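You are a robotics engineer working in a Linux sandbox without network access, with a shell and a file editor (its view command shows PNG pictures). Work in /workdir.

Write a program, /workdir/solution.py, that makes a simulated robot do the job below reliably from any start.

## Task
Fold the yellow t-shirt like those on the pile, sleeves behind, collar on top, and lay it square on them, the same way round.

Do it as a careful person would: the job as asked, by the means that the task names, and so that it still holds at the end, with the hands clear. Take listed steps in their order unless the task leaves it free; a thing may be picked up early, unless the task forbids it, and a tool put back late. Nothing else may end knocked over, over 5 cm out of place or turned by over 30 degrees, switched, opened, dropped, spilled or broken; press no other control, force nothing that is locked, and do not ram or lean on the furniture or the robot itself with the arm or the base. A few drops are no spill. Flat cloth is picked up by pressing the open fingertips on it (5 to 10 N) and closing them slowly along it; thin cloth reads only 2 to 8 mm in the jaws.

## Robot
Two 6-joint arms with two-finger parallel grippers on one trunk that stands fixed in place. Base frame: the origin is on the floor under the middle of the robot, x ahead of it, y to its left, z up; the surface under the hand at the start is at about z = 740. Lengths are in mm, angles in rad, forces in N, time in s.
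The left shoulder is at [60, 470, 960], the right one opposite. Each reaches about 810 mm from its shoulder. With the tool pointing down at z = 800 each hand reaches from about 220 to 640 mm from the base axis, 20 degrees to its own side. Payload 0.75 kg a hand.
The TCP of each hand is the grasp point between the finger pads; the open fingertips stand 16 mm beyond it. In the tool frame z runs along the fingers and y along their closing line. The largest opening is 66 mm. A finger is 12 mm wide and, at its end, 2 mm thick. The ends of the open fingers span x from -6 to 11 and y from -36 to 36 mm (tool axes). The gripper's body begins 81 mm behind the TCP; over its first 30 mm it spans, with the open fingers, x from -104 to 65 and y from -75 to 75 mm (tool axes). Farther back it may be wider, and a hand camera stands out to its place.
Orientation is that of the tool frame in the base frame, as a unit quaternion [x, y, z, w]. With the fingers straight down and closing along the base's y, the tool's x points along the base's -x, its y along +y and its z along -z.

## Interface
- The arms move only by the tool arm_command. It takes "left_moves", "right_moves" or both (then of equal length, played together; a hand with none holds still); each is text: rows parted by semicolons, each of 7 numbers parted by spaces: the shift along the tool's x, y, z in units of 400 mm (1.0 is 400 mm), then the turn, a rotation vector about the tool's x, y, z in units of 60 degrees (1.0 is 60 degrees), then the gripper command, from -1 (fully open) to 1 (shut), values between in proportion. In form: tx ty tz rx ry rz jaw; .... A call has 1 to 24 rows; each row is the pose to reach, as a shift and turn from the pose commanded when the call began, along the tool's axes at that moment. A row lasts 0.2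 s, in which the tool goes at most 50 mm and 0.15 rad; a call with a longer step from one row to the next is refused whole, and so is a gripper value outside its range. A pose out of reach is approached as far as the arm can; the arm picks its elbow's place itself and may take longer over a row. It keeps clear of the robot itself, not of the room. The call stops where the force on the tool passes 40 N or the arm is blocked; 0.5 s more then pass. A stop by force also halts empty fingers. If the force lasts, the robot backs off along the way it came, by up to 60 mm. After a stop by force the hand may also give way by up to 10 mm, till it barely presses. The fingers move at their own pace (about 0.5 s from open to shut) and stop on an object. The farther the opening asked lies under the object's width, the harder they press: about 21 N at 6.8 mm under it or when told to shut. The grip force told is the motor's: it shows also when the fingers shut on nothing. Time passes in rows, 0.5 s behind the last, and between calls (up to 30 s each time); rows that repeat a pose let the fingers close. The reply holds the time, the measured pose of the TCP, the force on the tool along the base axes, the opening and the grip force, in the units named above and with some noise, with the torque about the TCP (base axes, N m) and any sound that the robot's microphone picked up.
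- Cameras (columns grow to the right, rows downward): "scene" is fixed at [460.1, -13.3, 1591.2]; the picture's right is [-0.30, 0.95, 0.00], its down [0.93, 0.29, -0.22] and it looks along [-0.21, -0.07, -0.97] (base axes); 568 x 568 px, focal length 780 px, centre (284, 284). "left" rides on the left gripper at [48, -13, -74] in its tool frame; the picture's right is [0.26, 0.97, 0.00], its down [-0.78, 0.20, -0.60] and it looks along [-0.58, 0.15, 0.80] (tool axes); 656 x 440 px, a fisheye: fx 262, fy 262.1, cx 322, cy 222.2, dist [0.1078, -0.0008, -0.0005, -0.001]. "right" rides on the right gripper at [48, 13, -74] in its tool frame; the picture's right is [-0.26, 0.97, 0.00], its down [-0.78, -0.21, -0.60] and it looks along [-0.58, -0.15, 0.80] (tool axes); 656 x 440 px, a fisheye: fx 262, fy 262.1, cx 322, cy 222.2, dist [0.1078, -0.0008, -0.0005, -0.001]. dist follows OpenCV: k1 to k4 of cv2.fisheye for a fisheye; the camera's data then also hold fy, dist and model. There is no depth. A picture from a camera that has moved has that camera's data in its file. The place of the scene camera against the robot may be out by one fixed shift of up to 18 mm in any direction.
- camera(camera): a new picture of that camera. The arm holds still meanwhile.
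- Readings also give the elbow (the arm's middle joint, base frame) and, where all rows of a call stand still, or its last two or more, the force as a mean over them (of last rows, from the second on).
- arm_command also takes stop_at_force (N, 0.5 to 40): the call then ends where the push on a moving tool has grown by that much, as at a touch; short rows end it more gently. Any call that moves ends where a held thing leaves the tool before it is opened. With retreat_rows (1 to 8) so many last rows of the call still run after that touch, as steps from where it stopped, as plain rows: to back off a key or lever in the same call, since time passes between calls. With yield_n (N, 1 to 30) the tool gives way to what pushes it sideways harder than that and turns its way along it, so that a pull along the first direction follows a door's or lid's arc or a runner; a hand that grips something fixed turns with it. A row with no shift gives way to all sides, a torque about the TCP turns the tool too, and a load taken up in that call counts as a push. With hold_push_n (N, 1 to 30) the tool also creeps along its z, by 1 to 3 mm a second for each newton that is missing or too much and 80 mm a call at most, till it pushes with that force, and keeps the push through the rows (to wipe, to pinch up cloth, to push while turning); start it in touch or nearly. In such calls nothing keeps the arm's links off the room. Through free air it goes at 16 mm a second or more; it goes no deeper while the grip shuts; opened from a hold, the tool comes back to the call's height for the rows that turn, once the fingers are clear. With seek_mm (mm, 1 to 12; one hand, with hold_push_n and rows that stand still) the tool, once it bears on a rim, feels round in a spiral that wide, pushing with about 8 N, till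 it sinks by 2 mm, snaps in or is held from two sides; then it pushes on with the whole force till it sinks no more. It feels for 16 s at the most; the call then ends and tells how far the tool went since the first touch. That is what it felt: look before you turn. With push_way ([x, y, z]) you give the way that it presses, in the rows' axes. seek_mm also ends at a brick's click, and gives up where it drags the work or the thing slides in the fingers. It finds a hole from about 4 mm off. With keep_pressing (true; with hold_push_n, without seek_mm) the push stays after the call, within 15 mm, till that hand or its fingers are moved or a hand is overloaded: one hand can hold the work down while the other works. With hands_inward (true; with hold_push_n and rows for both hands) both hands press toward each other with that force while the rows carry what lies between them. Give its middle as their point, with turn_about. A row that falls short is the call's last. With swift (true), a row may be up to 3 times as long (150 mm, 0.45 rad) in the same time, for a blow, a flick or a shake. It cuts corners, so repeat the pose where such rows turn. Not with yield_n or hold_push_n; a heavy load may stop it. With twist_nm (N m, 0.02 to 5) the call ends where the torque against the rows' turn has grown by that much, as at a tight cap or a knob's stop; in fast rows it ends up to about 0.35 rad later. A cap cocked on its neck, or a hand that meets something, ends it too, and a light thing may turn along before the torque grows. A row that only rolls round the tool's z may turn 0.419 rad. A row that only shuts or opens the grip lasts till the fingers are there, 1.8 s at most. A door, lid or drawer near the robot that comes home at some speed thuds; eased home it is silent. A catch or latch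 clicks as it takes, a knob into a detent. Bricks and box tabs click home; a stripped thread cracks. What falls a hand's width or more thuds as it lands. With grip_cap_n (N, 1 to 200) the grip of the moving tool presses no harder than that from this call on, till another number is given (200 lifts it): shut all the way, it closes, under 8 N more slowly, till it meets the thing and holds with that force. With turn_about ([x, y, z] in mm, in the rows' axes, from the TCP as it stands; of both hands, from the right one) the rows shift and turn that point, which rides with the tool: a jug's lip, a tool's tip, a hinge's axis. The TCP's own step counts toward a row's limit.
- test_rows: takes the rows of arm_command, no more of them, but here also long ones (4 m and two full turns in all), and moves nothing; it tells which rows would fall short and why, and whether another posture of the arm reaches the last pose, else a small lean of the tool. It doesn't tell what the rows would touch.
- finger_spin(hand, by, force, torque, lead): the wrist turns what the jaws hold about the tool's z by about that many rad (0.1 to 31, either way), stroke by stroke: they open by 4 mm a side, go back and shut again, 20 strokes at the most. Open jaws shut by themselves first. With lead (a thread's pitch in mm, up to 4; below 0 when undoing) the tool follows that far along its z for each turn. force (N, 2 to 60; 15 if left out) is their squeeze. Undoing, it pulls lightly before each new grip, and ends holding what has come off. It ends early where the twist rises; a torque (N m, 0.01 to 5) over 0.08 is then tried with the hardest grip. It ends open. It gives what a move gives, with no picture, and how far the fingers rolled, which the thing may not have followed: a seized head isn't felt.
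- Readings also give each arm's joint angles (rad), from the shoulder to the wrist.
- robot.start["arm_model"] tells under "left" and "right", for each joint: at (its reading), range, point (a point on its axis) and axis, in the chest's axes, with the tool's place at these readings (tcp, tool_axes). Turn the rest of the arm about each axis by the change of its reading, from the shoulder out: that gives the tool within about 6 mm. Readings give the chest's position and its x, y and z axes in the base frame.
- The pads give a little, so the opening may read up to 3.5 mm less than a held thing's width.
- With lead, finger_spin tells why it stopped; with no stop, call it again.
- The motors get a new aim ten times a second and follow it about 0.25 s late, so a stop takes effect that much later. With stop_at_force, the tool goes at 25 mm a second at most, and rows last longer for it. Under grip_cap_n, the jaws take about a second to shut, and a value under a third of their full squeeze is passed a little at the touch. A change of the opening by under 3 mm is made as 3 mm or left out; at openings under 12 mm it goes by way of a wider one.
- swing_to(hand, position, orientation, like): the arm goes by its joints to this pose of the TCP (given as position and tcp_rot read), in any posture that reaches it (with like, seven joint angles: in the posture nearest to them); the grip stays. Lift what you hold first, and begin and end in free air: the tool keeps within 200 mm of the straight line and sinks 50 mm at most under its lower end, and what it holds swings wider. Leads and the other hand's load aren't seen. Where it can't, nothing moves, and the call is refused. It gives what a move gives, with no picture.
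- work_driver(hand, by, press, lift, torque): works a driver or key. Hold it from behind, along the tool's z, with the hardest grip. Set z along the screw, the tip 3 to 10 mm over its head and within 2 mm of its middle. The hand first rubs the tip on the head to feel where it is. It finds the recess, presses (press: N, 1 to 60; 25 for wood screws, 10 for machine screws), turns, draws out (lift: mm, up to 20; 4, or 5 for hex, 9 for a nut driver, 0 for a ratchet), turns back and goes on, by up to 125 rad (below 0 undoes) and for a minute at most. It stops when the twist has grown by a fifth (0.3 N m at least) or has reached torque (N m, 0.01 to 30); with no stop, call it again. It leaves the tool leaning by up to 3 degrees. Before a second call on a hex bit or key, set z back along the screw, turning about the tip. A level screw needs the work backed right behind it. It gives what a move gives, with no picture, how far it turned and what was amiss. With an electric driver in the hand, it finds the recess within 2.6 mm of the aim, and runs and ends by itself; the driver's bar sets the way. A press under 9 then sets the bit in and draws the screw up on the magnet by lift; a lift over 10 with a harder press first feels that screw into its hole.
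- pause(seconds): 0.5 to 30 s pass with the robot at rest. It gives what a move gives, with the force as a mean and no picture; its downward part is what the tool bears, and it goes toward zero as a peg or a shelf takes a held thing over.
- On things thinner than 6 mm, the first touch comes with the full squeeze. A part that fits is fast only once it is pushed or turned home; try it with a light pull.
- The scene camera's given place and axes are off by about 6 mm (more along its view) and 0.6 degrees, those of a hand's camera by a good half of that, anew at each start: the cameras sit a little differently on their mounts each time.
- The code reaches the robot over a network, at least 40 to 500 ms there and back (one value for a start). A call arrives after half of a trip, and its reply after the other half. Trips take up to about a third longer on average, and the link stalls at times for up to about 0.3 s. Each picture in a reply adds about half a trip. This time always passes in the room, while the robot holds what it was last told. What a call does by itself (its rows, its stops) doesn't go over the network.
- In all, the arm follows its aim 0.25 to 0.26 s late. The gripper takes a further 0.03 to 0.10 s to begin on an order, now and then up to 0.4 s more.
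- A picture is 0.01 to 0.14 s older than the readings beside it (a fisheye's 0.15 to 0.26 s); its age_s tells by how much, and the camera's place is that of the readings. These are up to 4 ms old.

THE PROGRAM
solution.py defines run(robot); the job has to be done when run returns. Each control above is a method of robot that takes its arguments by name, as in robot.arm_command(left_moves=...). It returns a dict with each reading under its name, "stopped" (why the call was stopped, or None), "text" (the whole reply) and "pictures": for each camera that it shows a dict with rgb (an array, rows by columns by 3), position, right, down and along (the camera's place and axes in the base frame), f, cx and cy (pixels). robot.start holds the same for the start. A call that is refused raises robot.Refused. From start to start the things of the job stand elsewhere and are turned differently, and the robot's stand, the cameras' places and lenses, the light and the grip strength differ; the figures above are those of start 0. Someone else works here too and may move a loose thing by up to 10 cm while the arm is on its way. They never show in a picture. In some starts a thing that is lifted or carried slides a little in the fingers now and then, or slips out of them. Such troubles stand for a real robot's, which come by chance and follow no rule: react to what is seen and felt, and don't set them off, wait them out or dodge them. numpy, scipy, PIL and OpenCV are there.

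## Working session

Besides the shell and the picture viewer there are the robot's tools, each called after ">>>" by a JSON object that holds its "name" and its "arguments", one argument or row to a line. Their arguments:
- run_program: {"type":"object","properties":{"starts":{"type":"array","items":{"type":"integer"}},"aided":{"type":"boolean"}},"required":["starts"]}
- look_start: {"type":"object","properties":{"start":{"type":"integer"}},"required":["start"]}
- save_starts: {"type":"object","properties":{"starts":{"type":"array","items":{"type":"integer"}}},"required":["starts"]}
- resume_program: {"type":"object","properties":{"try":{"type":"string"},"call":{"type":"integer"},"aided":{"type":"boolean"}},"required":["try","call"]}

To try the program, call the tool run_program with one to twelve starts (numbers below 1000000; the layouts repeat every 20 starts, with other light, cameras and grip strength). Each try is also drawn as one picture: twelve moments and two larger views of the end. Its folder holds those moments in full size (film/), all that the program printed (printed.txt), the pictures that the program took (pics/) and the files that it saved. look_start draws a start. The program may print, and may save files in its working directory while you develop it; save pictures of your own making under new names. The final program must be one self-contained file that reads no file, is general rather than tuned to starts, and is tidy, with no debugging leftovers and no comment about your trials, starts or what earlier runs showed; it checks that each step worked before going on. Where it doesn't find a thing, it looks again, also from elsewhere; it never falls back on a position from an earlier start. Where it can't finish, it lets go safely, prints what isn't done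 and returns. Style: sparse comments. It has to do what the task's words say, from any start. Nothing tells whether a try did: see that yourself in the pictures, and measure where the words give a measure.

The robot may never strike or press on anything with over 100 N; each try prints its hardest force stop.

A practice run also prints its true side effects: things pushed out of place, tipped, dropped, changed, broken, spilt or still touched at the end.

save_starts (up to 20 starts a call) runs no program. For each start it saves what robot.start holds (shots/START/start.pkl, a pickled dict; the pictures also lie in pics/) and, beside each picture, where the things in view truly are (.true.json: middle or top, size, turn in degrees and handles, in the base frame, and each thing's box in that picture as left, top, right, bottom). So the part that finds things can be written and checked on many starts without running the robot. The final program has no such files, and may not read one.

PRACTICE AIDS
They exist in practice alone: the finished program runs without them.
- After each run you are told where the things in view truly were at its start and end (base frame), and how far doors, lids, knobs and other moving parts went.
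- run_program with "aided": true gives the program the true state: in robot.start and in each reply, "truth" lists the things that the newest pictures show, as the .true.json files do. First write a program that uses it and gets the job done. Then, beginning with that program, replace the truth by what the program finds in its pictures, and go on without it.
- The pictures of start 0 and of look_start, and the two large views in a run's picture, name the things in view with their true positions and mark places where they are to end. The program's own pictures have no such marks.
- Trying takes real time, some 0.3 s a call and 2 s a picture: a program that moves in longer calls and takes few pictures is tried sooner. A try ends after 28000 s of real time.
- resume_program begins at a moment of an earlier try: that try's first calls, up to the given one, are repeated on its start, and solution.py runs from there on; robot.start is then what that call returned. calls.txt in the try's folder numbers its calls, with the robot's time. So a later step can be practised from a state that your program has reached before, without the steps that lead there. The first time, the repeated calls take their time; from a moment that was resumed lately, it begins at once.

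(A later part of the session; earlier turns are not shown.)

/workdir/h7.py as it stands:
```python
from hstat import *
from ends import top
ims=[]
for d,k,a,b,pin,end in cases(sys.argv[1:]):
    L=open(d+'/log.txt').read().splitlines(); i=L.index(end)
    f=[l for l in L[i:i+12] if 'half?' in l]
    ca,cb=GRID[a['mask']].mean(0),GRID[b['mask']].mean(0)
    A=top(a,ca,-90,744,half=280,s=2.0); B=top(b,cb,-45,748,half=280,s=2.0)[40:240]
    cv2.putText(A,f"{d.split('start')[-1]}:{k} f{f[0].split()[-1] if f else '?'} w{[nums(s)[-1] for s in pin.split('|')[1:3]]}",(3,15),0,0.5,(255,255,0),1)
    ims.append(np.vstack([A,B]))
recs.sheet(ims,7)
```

View /workdir/v/m.png

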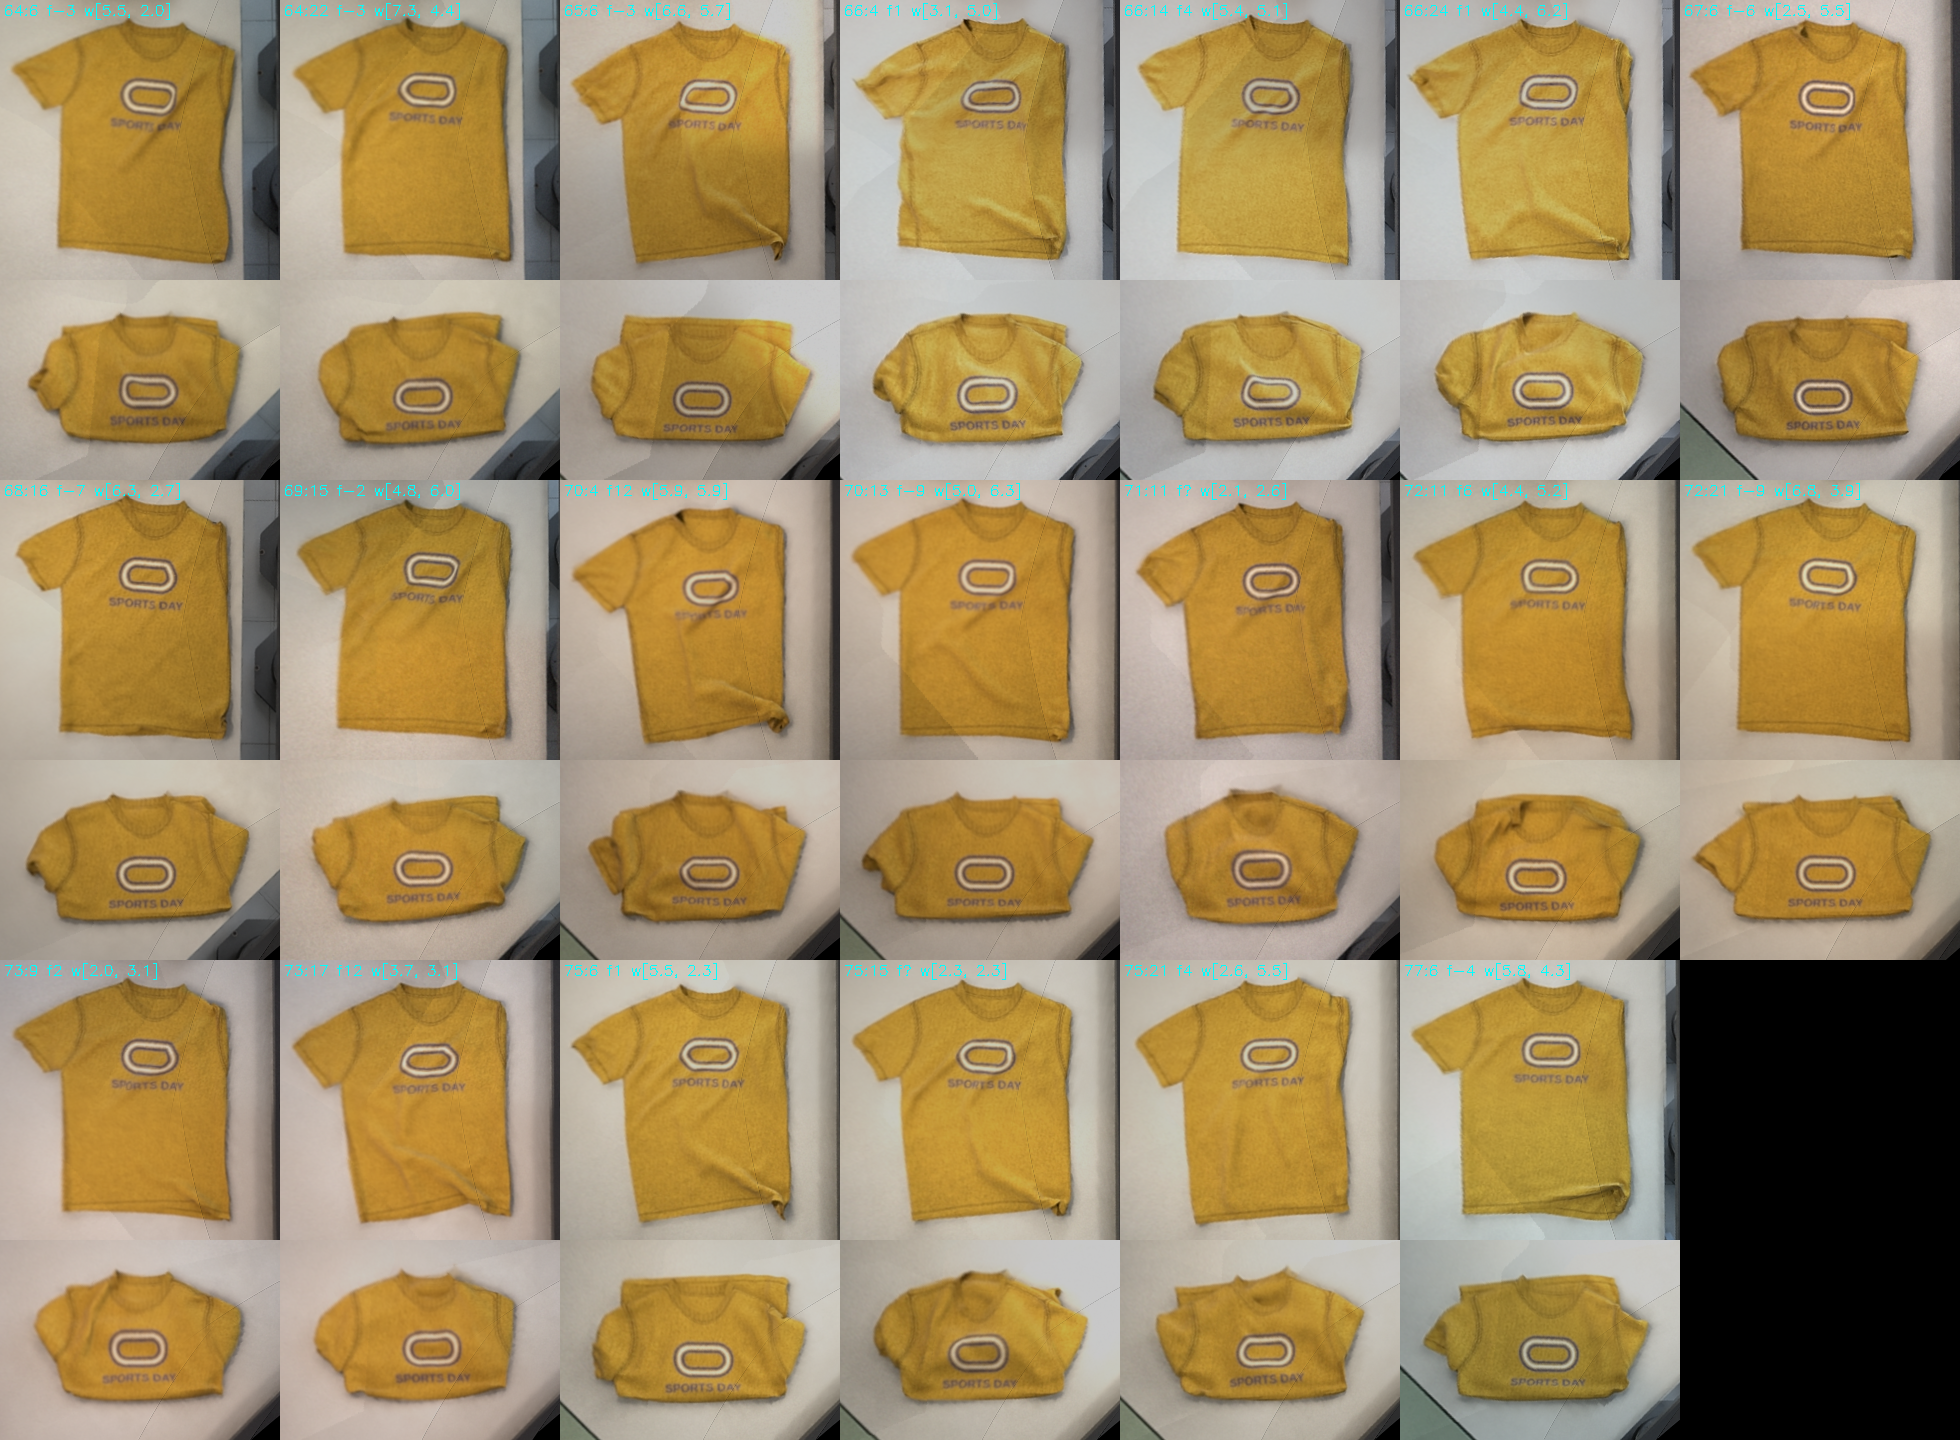

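```bash
cd /workdir && python hstat.py 055 | cut -c1-200; python h7.py 055; for d in runs/055_* runs/056_*; do awk -v d=$d '/flat\?/{f=1;n=0} f&&/\] (down|pinched) /{a[n++]=$0} /\] halved/{for(i=0;i<n;i++)print substr(d,6), a[i]; f=0} /lie \[/{f=0}' $d/log.txt; done | sed 's/_start/./; s/\[[0-9.]* [0-9]*s\]//' | cut -c1-150
```

```text
055.52:10 span 292 w[5.9, 6.6] Hn [-222 -185] Hf [-249  127] N [220   4] -> ang -45 sag 0 Hn [ 180 -134] Hf [207 134] N [246  -1]
055.52:27 span 272 w[5.0, 4.3] Hn [-241 -150] Hf [-242  137] N [213  -9] -> ang -43 sag 1 Hn [ 221 -145] Hf [228 145] N [221 -40]
055.53:10 span 282 w[4.5, 1.9] Hn [-211 -165] Hf [-238  156] N [223 -13] -> ang -46 sag 3 Hn [ 243 -155] Hf [199 155] N [232 -23]
055.53:19 span 276 w[5.3, 2.6] Hn [-235 -183] Hf [-241  127] N [212 -12] -> ang -48 sag 3 Hn [ 214 -132] Hf [235 132] N [228 -18]
055.54:5  span 283 w[4.8, 3.3] Hn [-234 -185] Hf [-235  116] N [211   5] -> ang -45 sag 6 Hn [ 193 -125] Hf [183 125] N [228 -17]
055.56:10 span 282 w[6.4, 6.4] Hn [-231 -188] Hf [-227  124] N [229  -3] -> ang -41 sag 1 Hn [ 198 -125] Hf [228 125] N [237 -12]
055.58:9  span 275 w[3.1, 5.0] Hn [-224 -192] Hf [-264  120] N [210  12] -> ang -46 sag 2 Hn [ 223 -144] Hf [231 144] N [224  12]
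055.59:9  span 290 w[5.7, 6.0] Hn [-238 -192] Hf [-256  136] N [213   3] -> ang -45 sag 3 Hn [ 218 -164] Hf [236 164] N [219  16]
055.60:20 span 278 w[5.8, 6.0] Hn [-235 -191] Hf [-258  138] N [218   3] -> ang -47 sag -0 Hn [ 226 -168] Hf [246 168] N [229  15]
055.61:18 span 281 w[6.0, 6.8] Hn [-220 -173] Hf [-256  139] N [209   9] -> ang -45 sag 1 Hn [ 219 -147] Hf [241 147] N [226  12]
055.62:14 span 272 w[4.6, 4.6] Hn [-213 -196] Hf [-259  112] N [217  -5] -> ang -45 sag 6 Hn [ 210 -127] Hf [225 127] N [234   8]
055.62:26 span 278 w[3.6, 6.0] Hn [-240 -139] Hf [-254  122] N [207  -3] -> ang -43 sag 3 Hn [ 243 -165] Hf [240 165] N [214  -3]
055.63:7  span 289 w[6.0, 4.6] Hn [-216 -170] Hf [-258  114] N [212   9] -> ang -45 sag 0 Hn [ 188 -139] Hf [235 139] N [220   6]
055.52  down | l [589  55 747] d[ 9 -5 23] F[ 1 -3 12] w34.0 | r [300  73 742] d[ 3  5 17] F[ -8 -15  11] w34.3
055.52  pinched | l [592  54 747] d[12 -7 26] F[-3  2 14] w5.9 | r [301  75 741] d[ 4  6 15] F[-3 -4 10] w6.6
055.52  down | l [568  59 746] d[ 7 -4 22] F[-4  4 15] w34.0 | r [297  56 743] d[ 5  1 17] F[-5 -8 14] w34.3
055.52  pinched | l [571  58 746] d[10 -5 21] F[-2  2 12] w5.0 | r [299  58 743] d[ 8  2 17] F[ -8 -13  12] w4.3
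055.53  down | l [565  65 745] d[ 7 -4 21] F[-4  4 13] w33.9 | r [285  60 740] d[ 2  2 14] F[ -6 -14   9] w34.2
055.53  pinched | l [568  63 745] d[10 -5 22] F[-6  5 12] w4.5 | r [286  64 739] d[ 4  6 15] F[ -6 -13   7] w1.9
055.53  down | l [578  46 746] d[ 8 -8 22] F[-6  5 10] w33.9 | r [306  61 739] d[ 4  4 14] F[ -8 -14   8] w34.1
055.53  pinched | l [582  45 746] d[ 12 -10  28] F[-3  4 13] w5.3 | r [307  62 739] d[ 4  4 14] F[ -6 -14   5] w2.6
055.54  down | l [583  35 747] d[ 7 -7 23] F[-3  3 13] w34.1 | r [303  68 742] d[ 3  4 16] F[ -7 -14  11] w34.3
055.54  pinched | l [585  33 747] d[ 9 -9 25] F[ 9 -8 12] w4.8 | r [304  70 741] d[ 5  6 15] F[ -6 -12   9] w3.3
055.56  down | l [587  46 748] d[ 7  0 26] F[-5  4 15] w34.0 | r [307  72 743] d[ 7  6 18] F[ -9 -18  13] w34.4
055.56  pinched | l [589  45 748] d[ 9  0 24] F[ 0  0 14] w6.4 | r [308  72 743] d[ 8  6 13] F[ 9 13 15] w6.4
055.58  down | l [578  49 744] d[ 6 -5 21] F[-7  6 13] w34.0 | r [305  73 744] d[ 4  5 19] F[ 3  4 16] w34.2
055.58  pinched | l [580  47 745] d[ 8 -7 23] F[ 5 -4 12] w3.1 | r [306  74 743] d[ 5  5 16] F[ -7 -15  10] w5.0
055.59  down | l [583  46 746] d[ 7 -9 23] F[ 5 -6 13] w34.1 | r [295  66 744] d[ 4  6 18] F[-2 -2 15] w34.3
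055.59  pinched | l [585  46 747] d[  9 -10  25] F[ 5 -5 13] w5.7 | r [296  67 744] d[ 5  7 17] F[-5 -9 11] w6.0
055.60  down | l [580  49 745] d[ 6 -7 22] F[ 2 -2 10] w34.0 | r [304  73 745] d[ 1  6 19] F[ -8 -16  13] w34.2
055.60  pinched | l [583  48 745] d[10 -8 28] F[ 4 -3 14] w5.8 | r [306  74 744] d[ 2  6 16] F[3 6 8] w6.0
055.61  down | l [566  41 745] d[ 6 -6 22] F[ 2 -3 11] w34.1 | r [287  64 743] d[ 5  5 17] F[ 5  9 14] w33.8
055.61  pinched | l [568  40 745] d[ 9 -8 27] F[-6  6 13] w6.0 | r [288  65 743] d[ 5  5 17] F[ 3  7 13] w6.8
055.62  down | l [570  36 745] d[ 6 -7 21] F[ 2 -3 12] w34.0 | r [302  67 743] d[ 3  6 17] F[ 5  8 14] w33.7
055.62  pinched | l [572  36 745] d[ 9 -7 24] F[-1  3 12] w4.6 | r [302  67 742] d[ 3  6 16] F[-2 -4 14] w4.6
055.62  down | l [571  63 744] d[ 7 -5 20] F[ 3 -4 12] w34.0 | r [295  60 743] d[ 4  4 17] F[ 5 11 16] w33.8
055.62  pinched | l [574  63 744] d[10 -6 22] F[ 2 -1 12] w3.6 | r [296  60 743] d[ 5  4 13] F[ -7 -13   9] w6.0
055.63  down | l [578  43 747] d[ 7 -7 23] F[-3  1 12] w34.0 | r [294  72 743] d[ 3  6 18] F[ -8 -16  13] w34.3
055.63  pinched | l [582  42 747] d[11 -8 26] F[-2  3 14] w6.0 | r [295  73 743] d[ 4  7 15] F[ 5 12 12] w4.6
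056.64  down | l [584  41 750] d[ 8 -7 27] F[ 2 -3 13] w34.1 | r [309  68 741] d[ 4  4 15] F[ 6  8 12] w34.3
056.64  pinched | l [586  41 750] d[11 -8 28] F[-3  4 14] w5.5 | r [310  70 741] d[ 5  6 17] F[-3 -6 10] w2.0
056.64  down | l [579  49 749] d[ 9  0 26] F[-5  5 15] w34.1 | r [309  62 741] d[ 6  3 15] F[ -9 -16  17] w34.3
056.64  pinched | l [581  48 750] d[11  0 24] F[ 3 -4 14] w7.3 | r [310  63 740] d[ 7  3 10] F[ 2  3 14] w4.4
056.65  down | l [574  60 745] d[ 7 -7 21] F[ 0 -3 13] w34.2 | r [291  63 743] d[ 2  6 17] F[-4 -7 12] w34.5
056.65  pinched | l [577  59 745] d[ 9 -8 23] F[ 1  0 12] w6.6 | r [293  67 743] d[ 5  9 18] F[-5 -9 10] w5.7
056.66  down | l [567  55 745] d[ 6 -5 22] F[-7  6 13] w34.0 | r [302  63 743] d[ 3  5 17] F[ -8 -14  14] w34.3
056.66  pinched | l [570  53 746] d[ 9 -7 24] F[-3  3 14] w3.1 | r [304  64 742] d[ 4  5 15] F[ -6 -15   9] w5.0
056.66  down | l [572  43 747] d[ 4 -3 23] F[-8  6 14] w34.0 | r [306  69 743] d[ 4  2 18] F[ -9 -15  16] w34.4
056.66  pinched | l [574  42 746] d[ 6 -4 24] F[-1 -1 12] w5.4 | r [307  68 742] d[ 4  1 13] F[ 1  1 11] w5.1
056.66  down | l [573  62 746] d[ 5  3 22] F[-4  3 14] w34.0 | r [296  56 742] d[ 7  2 16] F[ -9 -15  13] w34.3
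056.66  pinched | l [576  61 746] d[ 8  1 22] F[ 2 -1 13] w4.4 | r [299  57 742] d[10  3 15] F[ -6 -11  11] w6.2
056.67  down | l [576  50 747] d[ 6 -8 23] F[-2  1 12] w34.0 | r [293  74 743] d[ 5  5 17] F[ -8 -16  13] w34.2
056.67  pinched | l [579  50 748] d[ 9 -8 26] F[10 -9 12] w2.5 | r [294  75 742] d[ 6  6 14] F[ 8 13 13] w5.5
056.68  down | l [585  50 747] d[ 8 -2 24] F[ 1 -2 13] w34.0 | r [301  72 743] d[ 7  4 18] F[ 1  0 17] w34.6
056.68  pinched | l [587  49 748] d[10 -3 25] F[ 8 -8 14] w6.3 | r [302  73 743] d[ 8  5 13] F[ 2  0 14] w2.7
056.69  down | l [574  57 742] d[ 6  2 19] F[-3  3 12] w34.0 | r [310  59 743] d[10  2 17] F[ -9 -16  14] w34.4
056.69  pinched | l [576  55 742] d[ 9  0 21] F[-6  7 11] w4.8 | r [312  60 742] d[12  2 13] F[ 0  2 13] w6.0
056.70  down | l [555  76 745] d[ 7 -8 20] F[ 6 -6 15] w34.0 | r [298  73 743] d[ 4  6 18] F[ -7 -14  12] w34.3
056.70  pinched | l [557  77 745] d[ 8 -7 19] F[ 7 -6 12] w5.9 | r [300  76 742] d[ 5  8 16] F[ 0 -2 11] w5.9
056.70  down | l [583  53 747] d[ 7 -6 23] F[ 1 -2 10] w34.0 | r [298  69 743] d[ 7  3 17] F[-5 -8 14] w34.3
056.70  pinched | l [587  51 747] d[11 -8 29] F[-1  1 14] w5.0 | r [299  71 742] d[ 8  6 16] F[ 7 11 14] w6.3
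056.71  down | l [556  77 743] d[ 5 -6 19] F[ 0 -2 12] w34.0 | r [296  78 741] d[ 5  5 15] F[-4 -8 11] w34.2
056.71  pinched | l [559  76 743] d[ 8 -7 21] F[-7  6 12] w2.1 | r [298  80 740] d[ 6  7 17] F[-1 -2 12] w1.0
056.71  down | l [559  76 743] d[ 8 -7 21] F[-5  5 11] w2.1 | r [297  77 741] d[ 6  4 16] F[-2 -3 11] w34.1
056.71  pinched | l [559  75 743] d[ 8 -7 21] F[-4  4 11] w2.1 | r [298  81 740] d[ 7  9 22] F[ -6 -10  13] w2.6
056.72  down | l [578  52 746] d[ 7 -6 22] F[ 8 -8 14] w34.1 | r [302  67 740] d[ 2  5 14] F[0 2 6] w34.1
056.72  pinched | l [579  52 746] d[ 8 -7 21] F[ 6 -6 14] w4.4 | r [304  70 738] d[ 4  9 21] F[ -6 -13  11] w5.2
056.72  down | l [595  43 747] d[13 -1 24] F[ 1 -1  7] w34.1 | r [305  68 739] d[ 3  4 13] F[-10 -16  11] w34.3
056.72  pinched | l [600  41 747] d[18 -4 34] F[-6  5 13] w6.8 | r [307  69 738] d[ 4  5 10] F[2 5 9] w3.9
056.73  down | l [578  43 745] d[ 8 -3 22] F[-11   9  15] w34.0 | r [296  74 740] d[ 3  5 15] F[ -7 -14   8] w34.0
056.73  pinched | l [579  41 746] d[ 9 -5 20] F[ 2 -2 12] w2.0 | r [296  76 740] d[ 3  6 16] F[ -7 -14   7] w3.1
056.73  down | l [571  74 744] d[ 7 -3 20] F[-1  0 10] w34.0 | r [299  72 740] d[ 5  4 15] F[ 1  1 15] w34.3
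056.73  pinched | l [575  72 744] d[12 -6 26] F[ 3 -3 14] w3.7 | r [300  72 740] d[ 5  4 13] F[-4 -6  8] w3.1
056.75  down | l [569  58 745] d[ 4 -7 21] F[-1  0 12] w33.9 | r [294  62 744] d[ 2  5 18] F[ 0  1 12] w34.2
056.75  pinched | l [571  57 745] d[ 7 -8 24] F[-8  8 13] w5.5 | r [296  64 744] d[ 5  7 19] F[ 4  6 13] w2.3
056.75  down | l [573  53 745] d[ 4 -5 22] F[-2  2 11] w33.9 | r [291  66 744] d[ 6  4 18] F[ -6 -13  14] w34.2
056.75  pinched | l [577  52 745] d[ 8 -7 26] F[-5  5 13] w2.3 | r [292  68 743] d[ 7  6 17] F[ -6 -13  12] w2.3
056.75  down | l [574  75 744] d[ 7 -5 20] F[ 4 -4 10] w33.9 | r [307  69 745] d[ 3  6 19] F[-5 -9 13] w34.2
056.75  pinched | l [578  75 744] d[12 -6 26] F[10 -9 12] w2.6 | r [309  69 744] d[ 5  6 18] F[ -8 -14  12] w5.5
056.77  down | l [580  63 746] d[ 8 -7 22] F[ 8 -7 13] w34.0 | r [301  67 740] d[ 3  4 14] F[ -6 -10  10] w34.2
056.77  pinched | l [583  62 746] d[10 -8 24] F[ 12 -10  12] w5.8 | r [302  70 739] d[ 5  7 17] F[ -6 -13  10] w4.3
```

View /workdir/v/m.png

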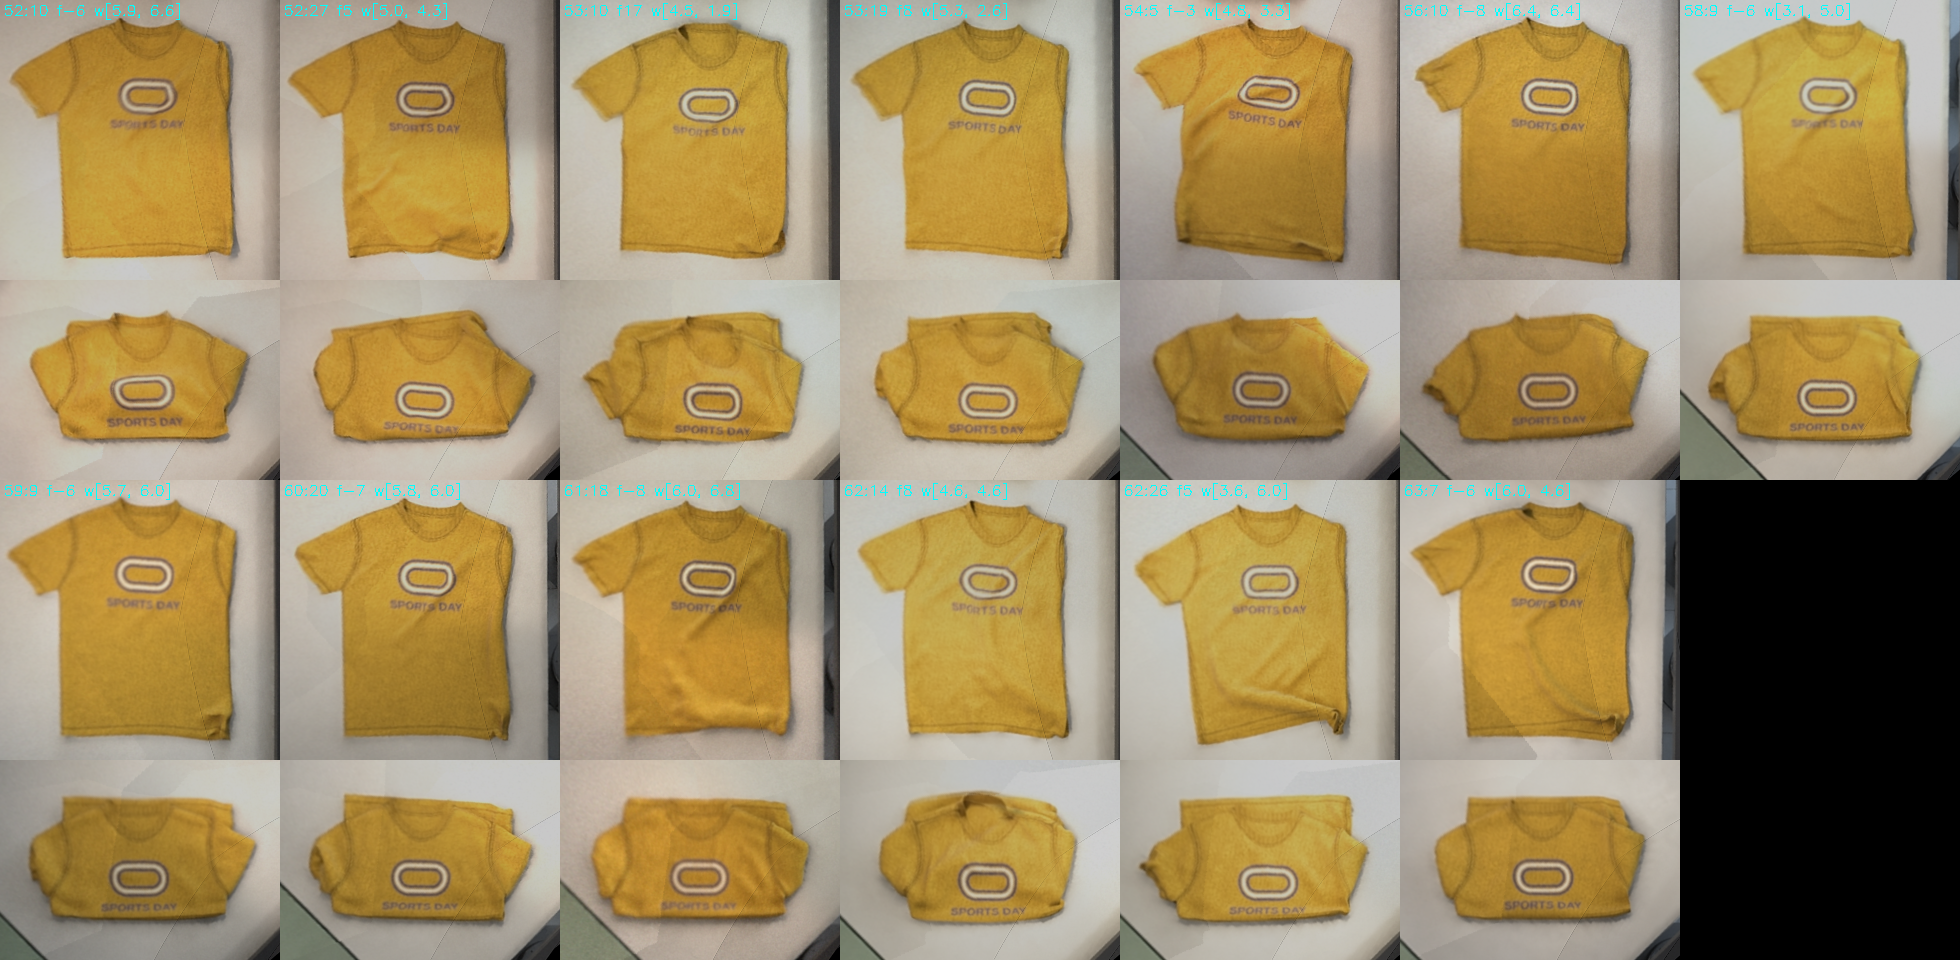

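```bash
cd /workdir && for d in runs/056_*; do awk -v d=$d '/half\?/{f=1} f&&/\] (down|pinched|hang) /{print substr(d,6), $0} /\] hang |TROUBLE/{f=0}' $d/log.txt; done | sed 's/_start/./; s/\[[0-9.]* [0-9]*s\]//; s/hang \[\[.*\]\]/hang/' | cut -c1-150; grep -h "plan\|true pile\|\] pile\|\] packet" runs/056_start72/log.txt | cut -c1-110
```

```text
056.64  down | l [299 182 745] d[ 3 -2 13] F[-11  15  26] w49.9 | r [417  68 751] d[ 5  9 26] F[ 7  6 16] w49.7
056.64  pinched | l [303 178 746] d[ 6 -6  9] F[ 2 -1 13] w3.3 | r [416  68 748] d[ 5  9 23] F[-6 -4 11] w7.3
056.64  hang | l [ 287 -146 1144] d[ 2 -1 -1] F[-4 15 -8] w3.1 | r [ 398 -274 1142] d[ 4 -1 -4] F[13  4  7] w5.1
056.64  down | l [302 188 745] d[ 1  6 13] F[-16  17  32] w49.3 | r [433  70 753] d[10  7 29] F[ 7  5 20] w49.3
056.64  pinched | l [301 189 745] d[0 7 8] F[ 1  1 -1] w0.0 | r [431  68 754] d[ 8  5 27] F[-10 -12   1] w2.9
056.64  down | l [303 189 748] d[ 1  6 16] F[-4  5  2] w49.9 | r [433  72 762] d[11 10 38] F[5 6 2] w49.9
056.64  pinched | l [297 181 745] d[0 0 0] F[ 1 -2  0] w9.9 | r [434  75 749] d[0 0 0] F[-6 -7  1] w4.8
056.64  down | l [302 182 745] d[0 0 8] F[-13  12  26] w50.2 | r [428  69 756] d[ 5  6 27] F[ -9 -11  14] w49.9
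056.64  pinched | l [303 181 746] d[ 1 -1  3] F[-1  2  9] w4.2 | r [429  70 748] d[ 6  7 21] F[3 3 8] w6.6
056.64  hang | l [ 299 -135 1143] d[ 3  1 -2] F[-5 15 -8] w3.7 | r [ 403 -277 1144] d[ 5  4 -2] F[12  4  7] w5.3
056.65  down | l [302 184 744] d[ 4 -4 12] F[-6  5 18] w49.8 | r [418  69 752] d[ 7 10 28] F[-1 -4 16] w49.8
056.65  pinched | l [304 182 745] d[ 5 -6  9] F[ 1 -1 11] w6.0 | r [418  70 748] d[ 7 11 24] F[-7 -7 12] w6.9
056.65  hang | l [ 285 -148 1146] d[3 1 1] F[1 2 0] w4.8 | r [ 401 -271 1140] d[ 4  3 -6] F[9 5 5] w5.7
056.66  down | l [306 184 744] d[ 2  1 12] F[-4  7 17] w49.7 | r [440  71 755] d[13  6 32] F[ 8  7 18] w49.7
056.66  pinched | l [306 182 744] d[2 0 9] F[-2  0 10] w3.3 | r [440  69 748] d[14  4 22] F[ 2  3 11] w6.5
056.66  hang | l [ 320  -79 1147] d[0 6 2] F[-1  4 -1] w3.2 | r [ 437 -231 1137] d[ 3 -1 -8] F[11  6  6] w3.7
056.67  down | l [311 179 746] d[ 5 -7 13] F[-5  7 18] w50.0 | r [430  74 755] d[ 7 12 31] F[ 7  7 19] w49.1
056.67  pinched | l [311 177 746] d[ 5 -8 10] F[ 1 -2 10] w4.0 | r [429  70 749] d[ 6  8 22] F[-8 -8 12] w6.9
056.67  hang | l [ 287 -151 1148] d[0 3 2] F[-1  9 -4] w3.6 | r [ 399 -282 1138] d[ 4  2 -7] F[11  5  7] w5.9
056.68  down | l [308 186 745] d[ 3  0 12] F[-5  7 19] w50.0 | r [434  74 757] d[11 10 33] F[ 6  5 21] w49.6
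056.68  pinched | l [310 185 745] d[5 0 8] F[ 0 -2 12] w4.2 | r [432  72 750] d[ 9  7 24] F[-7 -7 14] w3.4
056.68  down | l [310 185 745] d[5 0 8] F[ 2 -1 10] w4.2 | r [433  74 757] d[10 10 33] F[ 9  7 21] w50.0
056.68  pinched | l [310 185 745] d[4 0 8] F[ 1 -1 11] w4.2 | r [431  73 750] d[ 8  9 27] F[-8 -8 17] w3.6
056.68  down | l [310 185 745] d[4 0 8] F[ 2 -1  9] w4.0 | r [433  74 757] d[10 10 33] F[ 8  8 21] w49.1
056.68  pinched | l [310 185 745] d[4 0 8] F[ 1 -1 10] w4.0 | r [432  74 750] d[ 9 11 28] F[-10 -10  16] w4.2
056.68  down | l [310 185 745] d[4 0 8] F[2 0 9] w4.0 | r [433  75 757] d[10 11 33] F[ 6  6 21] w49.1
056.68  pinched | l [310 185 745] d[4 0 8] F[ 1 -1 11] w4.0 | r [432  74 751] d[ 9 10 28] F[-9 -7 15] w4.0
056.69  down | l [299 175 741] d[0 5 9] F[-14  18  26] w49.2 | r [432  52 751] d[14  4 27] F[ 8  7 19] w49.6
056.69  pinched | l [302 173 742] d[3 3 4] F[1 1 8] w3.2 | r [431  52 748] d[13  3 21] F[-6 -6 10] w6.4
056.69  hang | l [ 317 -134 1144] d[ 2  3 -1] F[ 3 -6  5] w2.4 | r [ 427 -290 1139] d[ 6  2 -7] F[12  5  7] w4.4
056.70  down | l [309 177 744] d[ 5 -4 12] F[-6  7 15] w49.5 | r [428  64 754] d[ 9  9 30] F[ 6  5 18] w49.8
056.70  pinched | l [311 177 745] d[ 7 -5 11] F[ 0 -1 13] w5.9 | r [428  63 750] d[ 9  8 23] F[-7 -8 11] w7.3
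056.70  hang | l [ 281 -154 1144] d[1 3 0] F[-1 10 -5] w4.6 | r [ 420 -257 1140] d[ 3  4 -5] F[10  6  6] w4.3
056.72  down | l [315 185 745] d[ 9  0 13] F[-5  5 10] w49.9 | r [428  68 750] d[ 6  8 26] F[ 9  9 16] w49.4
056.72  pinched | l [317 181 745] d[12 -4 14] F[-4  3 11] w4.4 | r [428  67 745] d[ 6  7 21] F[ 0  0 11] w4.7
056.72  down | l [318 181 745] d[12 -4 14] F[-2  3 10] w4.4 | r [429  68 750] d[ 8  8 26] F[ 9  8 17] w49.7
056.72  pinched | l [318 181 745] d[12 -4 14] F[-2  2 11] w4.4 | r [429  68 745] d[ 8  8 23] F[-6 -6 12] w7.3
056.72  hang | l [ 285 -161 1151] d[3 2 6] F[1 0 2] w3.6 | r [ 380 -298 1140] d[ 1  2 -6] F[11  4  7] w6.2
056.77  down | l [292 177 743] d[-2  1 11] F[-14  16  27] w50.0 | r [413  57 748] d[ 6  8 24] F[ 9  8 16] w49.7
056.77  pinched | l [296 174 744] d[ 2 -2  6] F[-4  4  5] w2.0 | r [413  58 746] d[ 6  9 21] F[-4 -4 11] w4.3
056.77  down | l [296 174 744] d[ 2 -2  6] F[-4  4  5] w2.0 | r [414  58 748] d[ 6  9 23] F[ 9  8 16] w50.4
056.77  pinched | l [296 173 744] d[ 2 -2  6] F[-3  3  6] w2.0 | r [414  61 746] d[ 7 12 25] F[-6 -3 14] w7.4
056.77  hang | l [ 303 -132 1145] d[0 5 0] F[-3 10 -5] w2.0 | r [ 412 -273 1135] d[  6   4 -12] F[12  5  6] w6.3
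   plan [[3.0, 42.17, 0.02, 140.46]] 18
[44.0 102s] pile [ 439. -364.] -30 fit 0.96 expected [ 450. -369.] -30 | l [ 270  297 1235] d[ 0 -3  0] F[ 4 -
      true pile [ 439. -367.] -33 lower [0. 0.] 0
[599.9 3350s] pile [ 439. -363.] -31 fit 0.96 expected [ 439. -364.] -30 | l [ 268  299 1239] d[-3 -1  4] F[ 4
      true pile [ 439. -367.] -33 lower [0. 0.] 0
   plan [[1.0, 34.61, 0.03, 62.96], [2.0, 23.63, -0.09, 138.27]] 34
[612.4 3369s] pile [ 463. -323.] -40 fit 0.94 expected [ 476. -312.] -45 | l [ 268  301 1239] d[-3  1  4] F[ 4
   plan [[2.0, 43.85, -0.19, 138.16]] 19
[625.3 3387s] pile [ 382. -214.] -56 fit 0.95 expected [ 392. -203.] -57 | l [ 269  299 1238] d[-2 -1  3] F[ 4
      true pile [ 384. -218.] -55 lower [ 10. -10.] 1
[682.2 3645s] packet [ 383. -217.] -56 before [ 382. -214.] -56 | l [ 268  300 1238] d[-2  0  3] F[ 3 -2  4] w
      true pile [ 384. -218.] -55 lower [ 10. -10.] 1
   plan [[0.0, -33.68, -0.16, 127.85], [1.0, -54.84, 0.07, 72.63]] 37
[694.8 3693s] pile [ 469. -307.] -21 fit 0.95 expected [ 474. -306.] -15 | l [ 268  299 1238] d[-2 -1  3] F[ 4
   plan [[1.0, -55.0, 0.04, 76.95]] 21
[707.7 3728s] pile [ 488. -244.] 2 fit 0.88 expected [ 478. -231.] 2 | l [ 268  298 1239] d[-2 -2  4] F[ 4 -5 
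[722.2 3747s] packet [ 490. -244.] 1 before [ 488. -244.] 2 | l [ 267  299 1239] d[-3 -1  4] F[ 2 -3  3] w0.0 
      true pile [ 487. -245.] 0 lower [  1. -29.] -5
```

```bash
cd /workdir && python hang.py 056 | cut -c1-130 | grep -v "lie \[" | head -190
```

```text
056_start64
       1 l w6.6 HHSSN [240 371 370  28 213] behind 320 spot-> [219  55  26 289 188] n 2
       2 l w2.6 HHSSN [351  65  12 514 287] behind 348 spot-> [193 320 320  34 202] n 2
    [144.5 797s] laid 536 room [340.0, 380.0
       4 l w3.1 HHSSN [238  73 391 509 484] behind 400 spot-> [275 378 156  29 102] n 2
    [210.3 1269s] laid 557 room [340.0, 380.
    [256.7 1530s] laid 402 room [465.0, 445.
    [390.1 2011s] laid [[257.0, -167.0, 805.
    TROUBLE the shirt does not lie neatly on
      18 l w3.3 HHSSN [516 396  89 412 172] behind 376 spot-> [ 25 152 316  84 271] n 2
    [560.4 2660s] laid 572 room [340.0, 380.
      20 r w3.1 HHSSN [369 531 491   5 258] behind 389 spot-> [107  23  71 373 206] n 2
    [625.4 2993s] laid 551 room [340.0, 380.
    [670.6 3163s] laid 402 room [465.0, 445.
    [805.2 3566s] laid [[266.0, -156.0, 805.
056_start65
       1 l w6.6 HHSSN [247 406 407  18 221] behind 358 spot-> [239  27  99 334 227] n 2
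       2 l w3.3 HHSSN [316  19 354 529 460] behind 395 spot-> [307 364  85  83  48] n 2
    [119.9 619s] laid 519 room [340.0, 380.0
       4 r w3.0 HHSSN [368 546 504  10 250] behind 453 spot-> [172  24 139 437 300] n 2
    [173.8 997s] laid 559 room [340.0, 380.0
    [215.4 1268s] laid 402 room [465.0, 445.
    [331.0 1722s] laid [[255.0, -173.0, 805.
056_start66
       1 l w7.2 HHSSN [240 383 382  17 223] behind 301 spot-> [186  17  58 279 226] n 2
       2 l w2.2 HHSSN [303  20 363 530 474] behind 401 spot-> [261 381 151   8 101] n 2
    [106.7 544s] laid 547 room [340.0, 380.0
    [151.3 800s] laid 402 room [465.0, 445.0
    TROUBLE the shirt is not halved evenly
       7 l w2.9 HHSSN [369 529 490   8 257] behind 374 spot-> [175   2  46 368 214] n 2
    [241.2 1376s] laid 570 room [340.0, 380.
       9 l w2.4 HHSSN [540 387  23 513 267] behind 424 spot-> [ 24 180 399  70 327] n 2
    [292.1 1654s] laid 553 room [340.0, 380.
      11 r w2.8 HHSSN [384 548 520   9 278] behind 430 spot-> [142  21  50 407 296] n 2
    [342.5 1956s] laid 564 room [340.0, 380.
    TROUBLE the fingers hold nothing
    [407.7 2229s] laid 402 room [465.0, 445.
    TROUBLE the shirt is not halved evenly
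      17 l w2.6 HHSSN [346 515 476  28 247] behind 359 spot-> [151   9  31 328 201] n 2
    TROUBLE stopped in row 1 (right hand): t
      19 l w8.1 HHSSN [488 313  29 440 193] behind 351 spot-> [ 30 209 308 164 269] n 2
      20 l w2.5 HHSSN [ 25 305 544 365 480] behind 413 spot-> [368 210  28 132 139] n 2
    [578.2 3108s] laid 548 room [340.0, 380.
      22 r w2.4 HHSSN [348 517 495  10 252] behind 374 spot-> [199  27 145 367 210] n 2
    [627.0 3300s] laid 553 room [340.0, 380.
    [665.5 3473s] laid 402 room [465.0, 445.
    [758.8 3770s] laid [[291.0, -107.0, 805.
    TROUBLE the shirt does not lie neatly on
    TROUBLE late
056_start67
       1 l w6.5 HHSSN [249 418 418  25 233] behind 341 spot-> [219  23  26 322 239] n 2
       2 l w3.1 HHSSN [313  11 353 516 460] behind 373 spot-> [307 354 100  94  56] n 2
    [109.9 563s] laid 563 room [340.0, 380.0
       4 r w2.9 HHSSN [368 538 508  16 254] behind 444 spot-> [199  33  90 419 364] n 2
    [159.6 877s] laid 572 room [340.0, 380.0
    [198.9 1133s] laid 402 room [465.0, 445.
    [307.2 1560s] laid [[258.0, -176.0, 805.
056_start68
       2 l w7.6 HHSSN [219 361 363  21 207] behind 299 spot-> [226  23  22 292 200] n 1
       3 l w3.4 HHSSN [310  11 352 508 461] behind 390 spot-> [215 372 206   7  62] n 2
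    [135.3 665s] laid 559 room [340.0, 380.0
    [177.6 954s] laid 402 room [465.0, 445.0
       6 l w2.9 HHSSN [501 425 123 382 128] behind 323 spot-> [ 21 149 267  86 284] n 2
    [235.4 1355s] laid 546 room [340.0, 380.
       8 l w3.6 HHSSN [504 362  62 418 183] behind 420 spot-> [ 18 100 426 148 348] n 2
    TROUBLE stopped in row 1 (right hand): t
      10 l w4.6 HHSSN [ 32 255 466 358 456] behind 334 spot-> [305 366  23 110  15] n 2
      11 l w2.1 HHSSN [495 476 235 286  24] behind 406 spot-> [144  21 287 286 406] n 2
    [383.8 2261s] laid 547 room [340.0, 380.
    TROUBLE stopped in row 9 (left hand): th
      14 r w3.6 HHSSN [374 533 508  11 267] behind 427 spot-> [233  27  79 405 283] n 2
    [464.1 2641s] laid 557 room [340.0, 380.
    [510.8 2872s] laid 402 room [465.0, 445.
    TROUBLE the fingers do not catch all lay
      26 l w5.2 HHSSN [188 380 439 125 271] behind 242 spot-> [142  18  32 208  67] n 1
      27 l w3.6 HHSSN [287  20 382 509 467] behind 410 spot-> [217 380 247  16  81] n 2
    [760.4 3769s] laid 553 room [340.0, 380.
    TROUBLE late
056_start69
       1 l w6.8 HHSSN [240 400 393   9 206] behind 335 spot-> [211  30  27 318 219] n 2
       2 l w3.2 HHSSN [297  17 356 523 463] behind 401 spot-> [260 369 111  16  32] n 2
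    [126.0 588s] laid 552 room [340.0, 380.0
    [169.3 851s] laid 402 room [465.0, 445.0
       5 l w4.0 HHSSN [409 505 363  63 106] behind 330 spot-> [169  23  53 281 292] n 2
    TROUBLE stopped in row 1 (right hand): t
       7 l w8.0 HHSSN [290 134 136 109  16] behind 90 spot-> [ 26 122  86  98  95] n 1
       8 l w2.0 HHSSN [ 21 281 529 388 501] behind 432 spot-> [422 274  27 223  90] n 2
    [324.2 2015s] laid 581 room [340.0, 380.
      10 r w2.4 HHSSN [349 503 487  18 237] behind 367 spot-> [111  23 169 349 235] n 2
    [379.7 2304s] laid 570 room [340.0, 380.
    [421.8 2535s] laid 402 room [465.0, 445.
      13 r w2.8 HHSSN [389 551 499   7 259] behind 440 spot-> [238  26  62 414 331] n 2
    [478.3 2806s] laid 575 room [340.0, 380.
    [522.3 3021s] laid 402 room [465.0, 445.
    [628.9 3308s] laid [[284.0, -157.0, 805.
056_start70
       1 l w5.9 HHSSN [249 409 402  14 217] behind 336 spot-> [221  18  35 321 222] n 2
       2 l w2.6 HHSSN [315   5 374 520 479] behind 399 spot-> [170 388 191  34 231] n 2
    [122.3 606s] laid 573 room [340.0, 380.0
    [165.4 884s] laid 402 room [465.0, 445.0
    TROUBLE the shirt is not halved evenly
       7 l w4.3 HHSSN [364 536 499  24 263] behind 403 spot-> [117  14  55 375 238] n 2
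    [267.2 1480s] laid 573 room [340.0, 380.
       9 l w3.3 HHSSN [553 382  17 513 264] behind 448 spot-> [ 24 184 429 105 381] n 2
    [321.7 1804s] laid 557 room [340.0, 380.
      11 r w2.6 HHSSN [396 559 513  14 281] behind 456 spot-> [226  29 212 425 301] n 2
    [375.2 2122s] laid 557 room [340.0, 380.
    [417.1 2323s] laid 402 room [465.0, 445.
    [519.2 2743s] laid [[258.0, -185.0, 805.
056_start71
       2 l w6.0 HHSSN [257 410 407  36 221] behind 322 spot-> [235  21  22 301 187] n 2
       3 l w3.4 HHSSN [302  27 324 513 431] behind 378 spot-> [255 349 109  13  32] n 2
    [125.1 707s] laid 566 room [340.0, 380.0
       5 l w2.8 HHSSN [ 30 311 539 377 481] behind 437 spot-> [404 185  23 139  69] n 2
    [179.1 1097s] laid 569 room [340.0, 380.
       7 r w3.0 HHSSN [545 378  10 492 257] behind 437 spot-> [ 19 156 413  81 313] n 2
    [228.2 1425s] laid 568 room [340.0, 380.
       9 r w3.0 HHSSN [369 524 498  11 254] behind 391 spot-> [139  10 122 380 272] n 2
    [277.0 1726s] laid 553 room [340.0, 380.
    [315.1 1925s] laid 402 room [465.0, 445.
    TROUBLE the halved shirt does not show i
      14 l w3.0 HHSSN [286 207 225 317 267] behind 242 spot-> [40 95 55 87 38] n 1
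      15 l w5.3 HHSSN [ 63 155 454 404 440] behind 346 spot-> [324 273  87  28 115] n 2
      16 l w3.1 HHSSN [405 406 277 193 114] behind 349 spot-> [ 78  90 188 322 311] n 2
    [459.9 2701s] laid 548 room [340.0, 380.
      18 l w4.3 HHSSN [294 350 216 160  89] behind 354 spot-> [ 90  76 288 339 365] n 2
      19 l w2.8 HHSSN [106 104 419 431 426] behind 339 spot-> [292 263  47  85  48] n 2
    [535.2 3084s] laid 443 room [340.0, 380.
      21 r w2.4 HHSSN [372 520 486  11 249] behind 402 spot-> [109  45  87 379 240] n 2
    [584.9 3287s] laid 561 room [340.0, 380.
    [623.6 3469s] laid 402 room [465.0, 445.
    [668.9 3692s] laid 402 room [465.0, 445.
      25 r w3.9 HHSSN [386 546 497   6 255] behind 425 spot-> [244  17 198 422 356] n 2
    [718.9 3905s] laid 524 room [340.0, 380.
    TROUBLE late
056_start72
       2 l w4.9 HHSSN [461 439 211 264  18] behind 219 spot-> [ 83 112 138 166 229] n 1
       3 l w2.6 HHSSN [180 132 413 446 493] behind 341 spot-> [256 258  51 167  28] n 2
    [124.5 670s] laid 511 room [340.0, 380.0
       5 l w3.4 HHSSN [367 469 512   7 274] behind 380 spot-> [172  24 140 367 256] n 2
    [175.0 1175s] laid 543 room [340.0, 380.
       7 l w2.9 HHSSN [530 383   7 509 260] behind 437 spot-> [ 24 214 418 101 309] n 2
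    [224.9 1468s] laid 571 room [340.0, 380.
       9 r w4.2 HHSSN [386 546 516  14 271] behind 423 spot-> [111  29 118 397 294] n 2
    [274.9 1776s] laid 556 room [340.0, 380.
    [313.6 1981s] laid 402 room [465.0, 445.
    TROUBLE the shirt is not halved evenly
      14 l w3.1 HHSSN [303 202 163 336 200] behind 195 spot-> [ 88  56  68  22 197] n 1
    TROUBLE stopped in row 3 (left hand): th
      16 l w3.9 HHSSN [ 90 368 464  34 213] behind 314 spot-> [355 126  32 259 232] n 2
      17 l w2.1 HHSSN [540 374  19 507 266] behind 395 spot-> [ 27 165 359  59 241] n 2
    [476.0 2844s] laid 556 room [340.0, 380.
      19 r w3.9 HHSSN [383 551 524  14 277] behind 446 spot-> [130  25 131 425 297] n 2
    [525.2 3073s] laid 572 room [340.0, 380.
    [564.0 3227s] laid 402 room [465.0, 445.
    [659.4 3573s] laid [[252.0, -183.0, 805.
056_start73
       2 l w6.8 HHSSN [254 402 397  11 211] behind 300 spot-> [222  43  18 276 201] n 2
       3 l w3.1 HHSSN [326 115 225 447 333] behind 312 spot-> [113 247 141  28  88] n 2
    [144.1 711s] laid 511 room [340.0, 380.0
       5 l w3.7 HHSSN [538 372   5 511 266] behind 389 spot-> [ 32 146 370  95 235] n 2
    [204.2 1183s] laid 554 room [340.0, 380.
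       7 r w3.1 HHSSN [377 535 511  15 267] behind 390 spot-> [101  22  59 365 204] n 2
    [263.2 1571s] laid 563 room [340.0, 380.
    [303.6 1801s] laid 402 room [465.0, 445.
    TROUBLE the shirt is not halved evenly
      12 l w2.4 HHSSN [293 217 213 325 218] behind 185 spot-> [ 27  43 104  74  66] n 1
      13 l w2.4 HHSSN [ 13 319 549 377 478] behind 434 spot-> [409 188  32 223 131] n 2
    [431.8 2424s] laid 570 room [340.0, 380.
      15 r w2.4 HHSSN [381 555 510   5 259] behind 417 spot-> [126  28  79 404 268] n 2
    [485.4 2779s] laid 550 room [340.0, 380.
    [526.2 2975s] laid 402 room [465.0, 445.
    TROUBLE the shirt is not halved evenly
      20 l w2.4 HHSSN [353 511 481  20 252] behind 374 spot-> [194  72  23 355 196] n 2
    [626.7 3355s] laid 532 room [340.0, 380.
      22 r w4.1 HHSSN [545 369  23 491 241] behind 445 spot-> [ 30 185 411 116 273] n 2
    [684.2 3630s] laid 574 room [340.0, 380.
      24 r w2.0 HHSSN [374 538 511   8 258] behind 433 spot-> [152  32 145 423 303] n 2
    [738.3 3877s] laid 569 room [340.0, 380.
    TROUBLE late
056_start75
       1 l w6.7 HHSSN [242 405 402  21 211] behind 326 spot-> [216  23  48 305 258] n 2
       2 l w3.5 HHSSN [255  15 380 498 461] behind 370 spot-> [247 344 138  40  39] n 2
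    [123.5 667s] laid 495 room [340.0, 380.0
       4 r w3.2 HHSSN [362 519 503   9 244] behind 432 spot-> [176  16 141 416 306] n 2
    [184.1 1131s] laid 570 room [340.0, 380.
    [225.3 1396s] laid 402 room [465.0, 445.
    TROUBLE the shirt is not halved evenly
       9 l w3.2 HHSSN [331 494 458  23 234] behind 344 spot-> [170  17  69 322 190] n 2
    [326.7 1979s] laid 562 room [340.0, 380.
```

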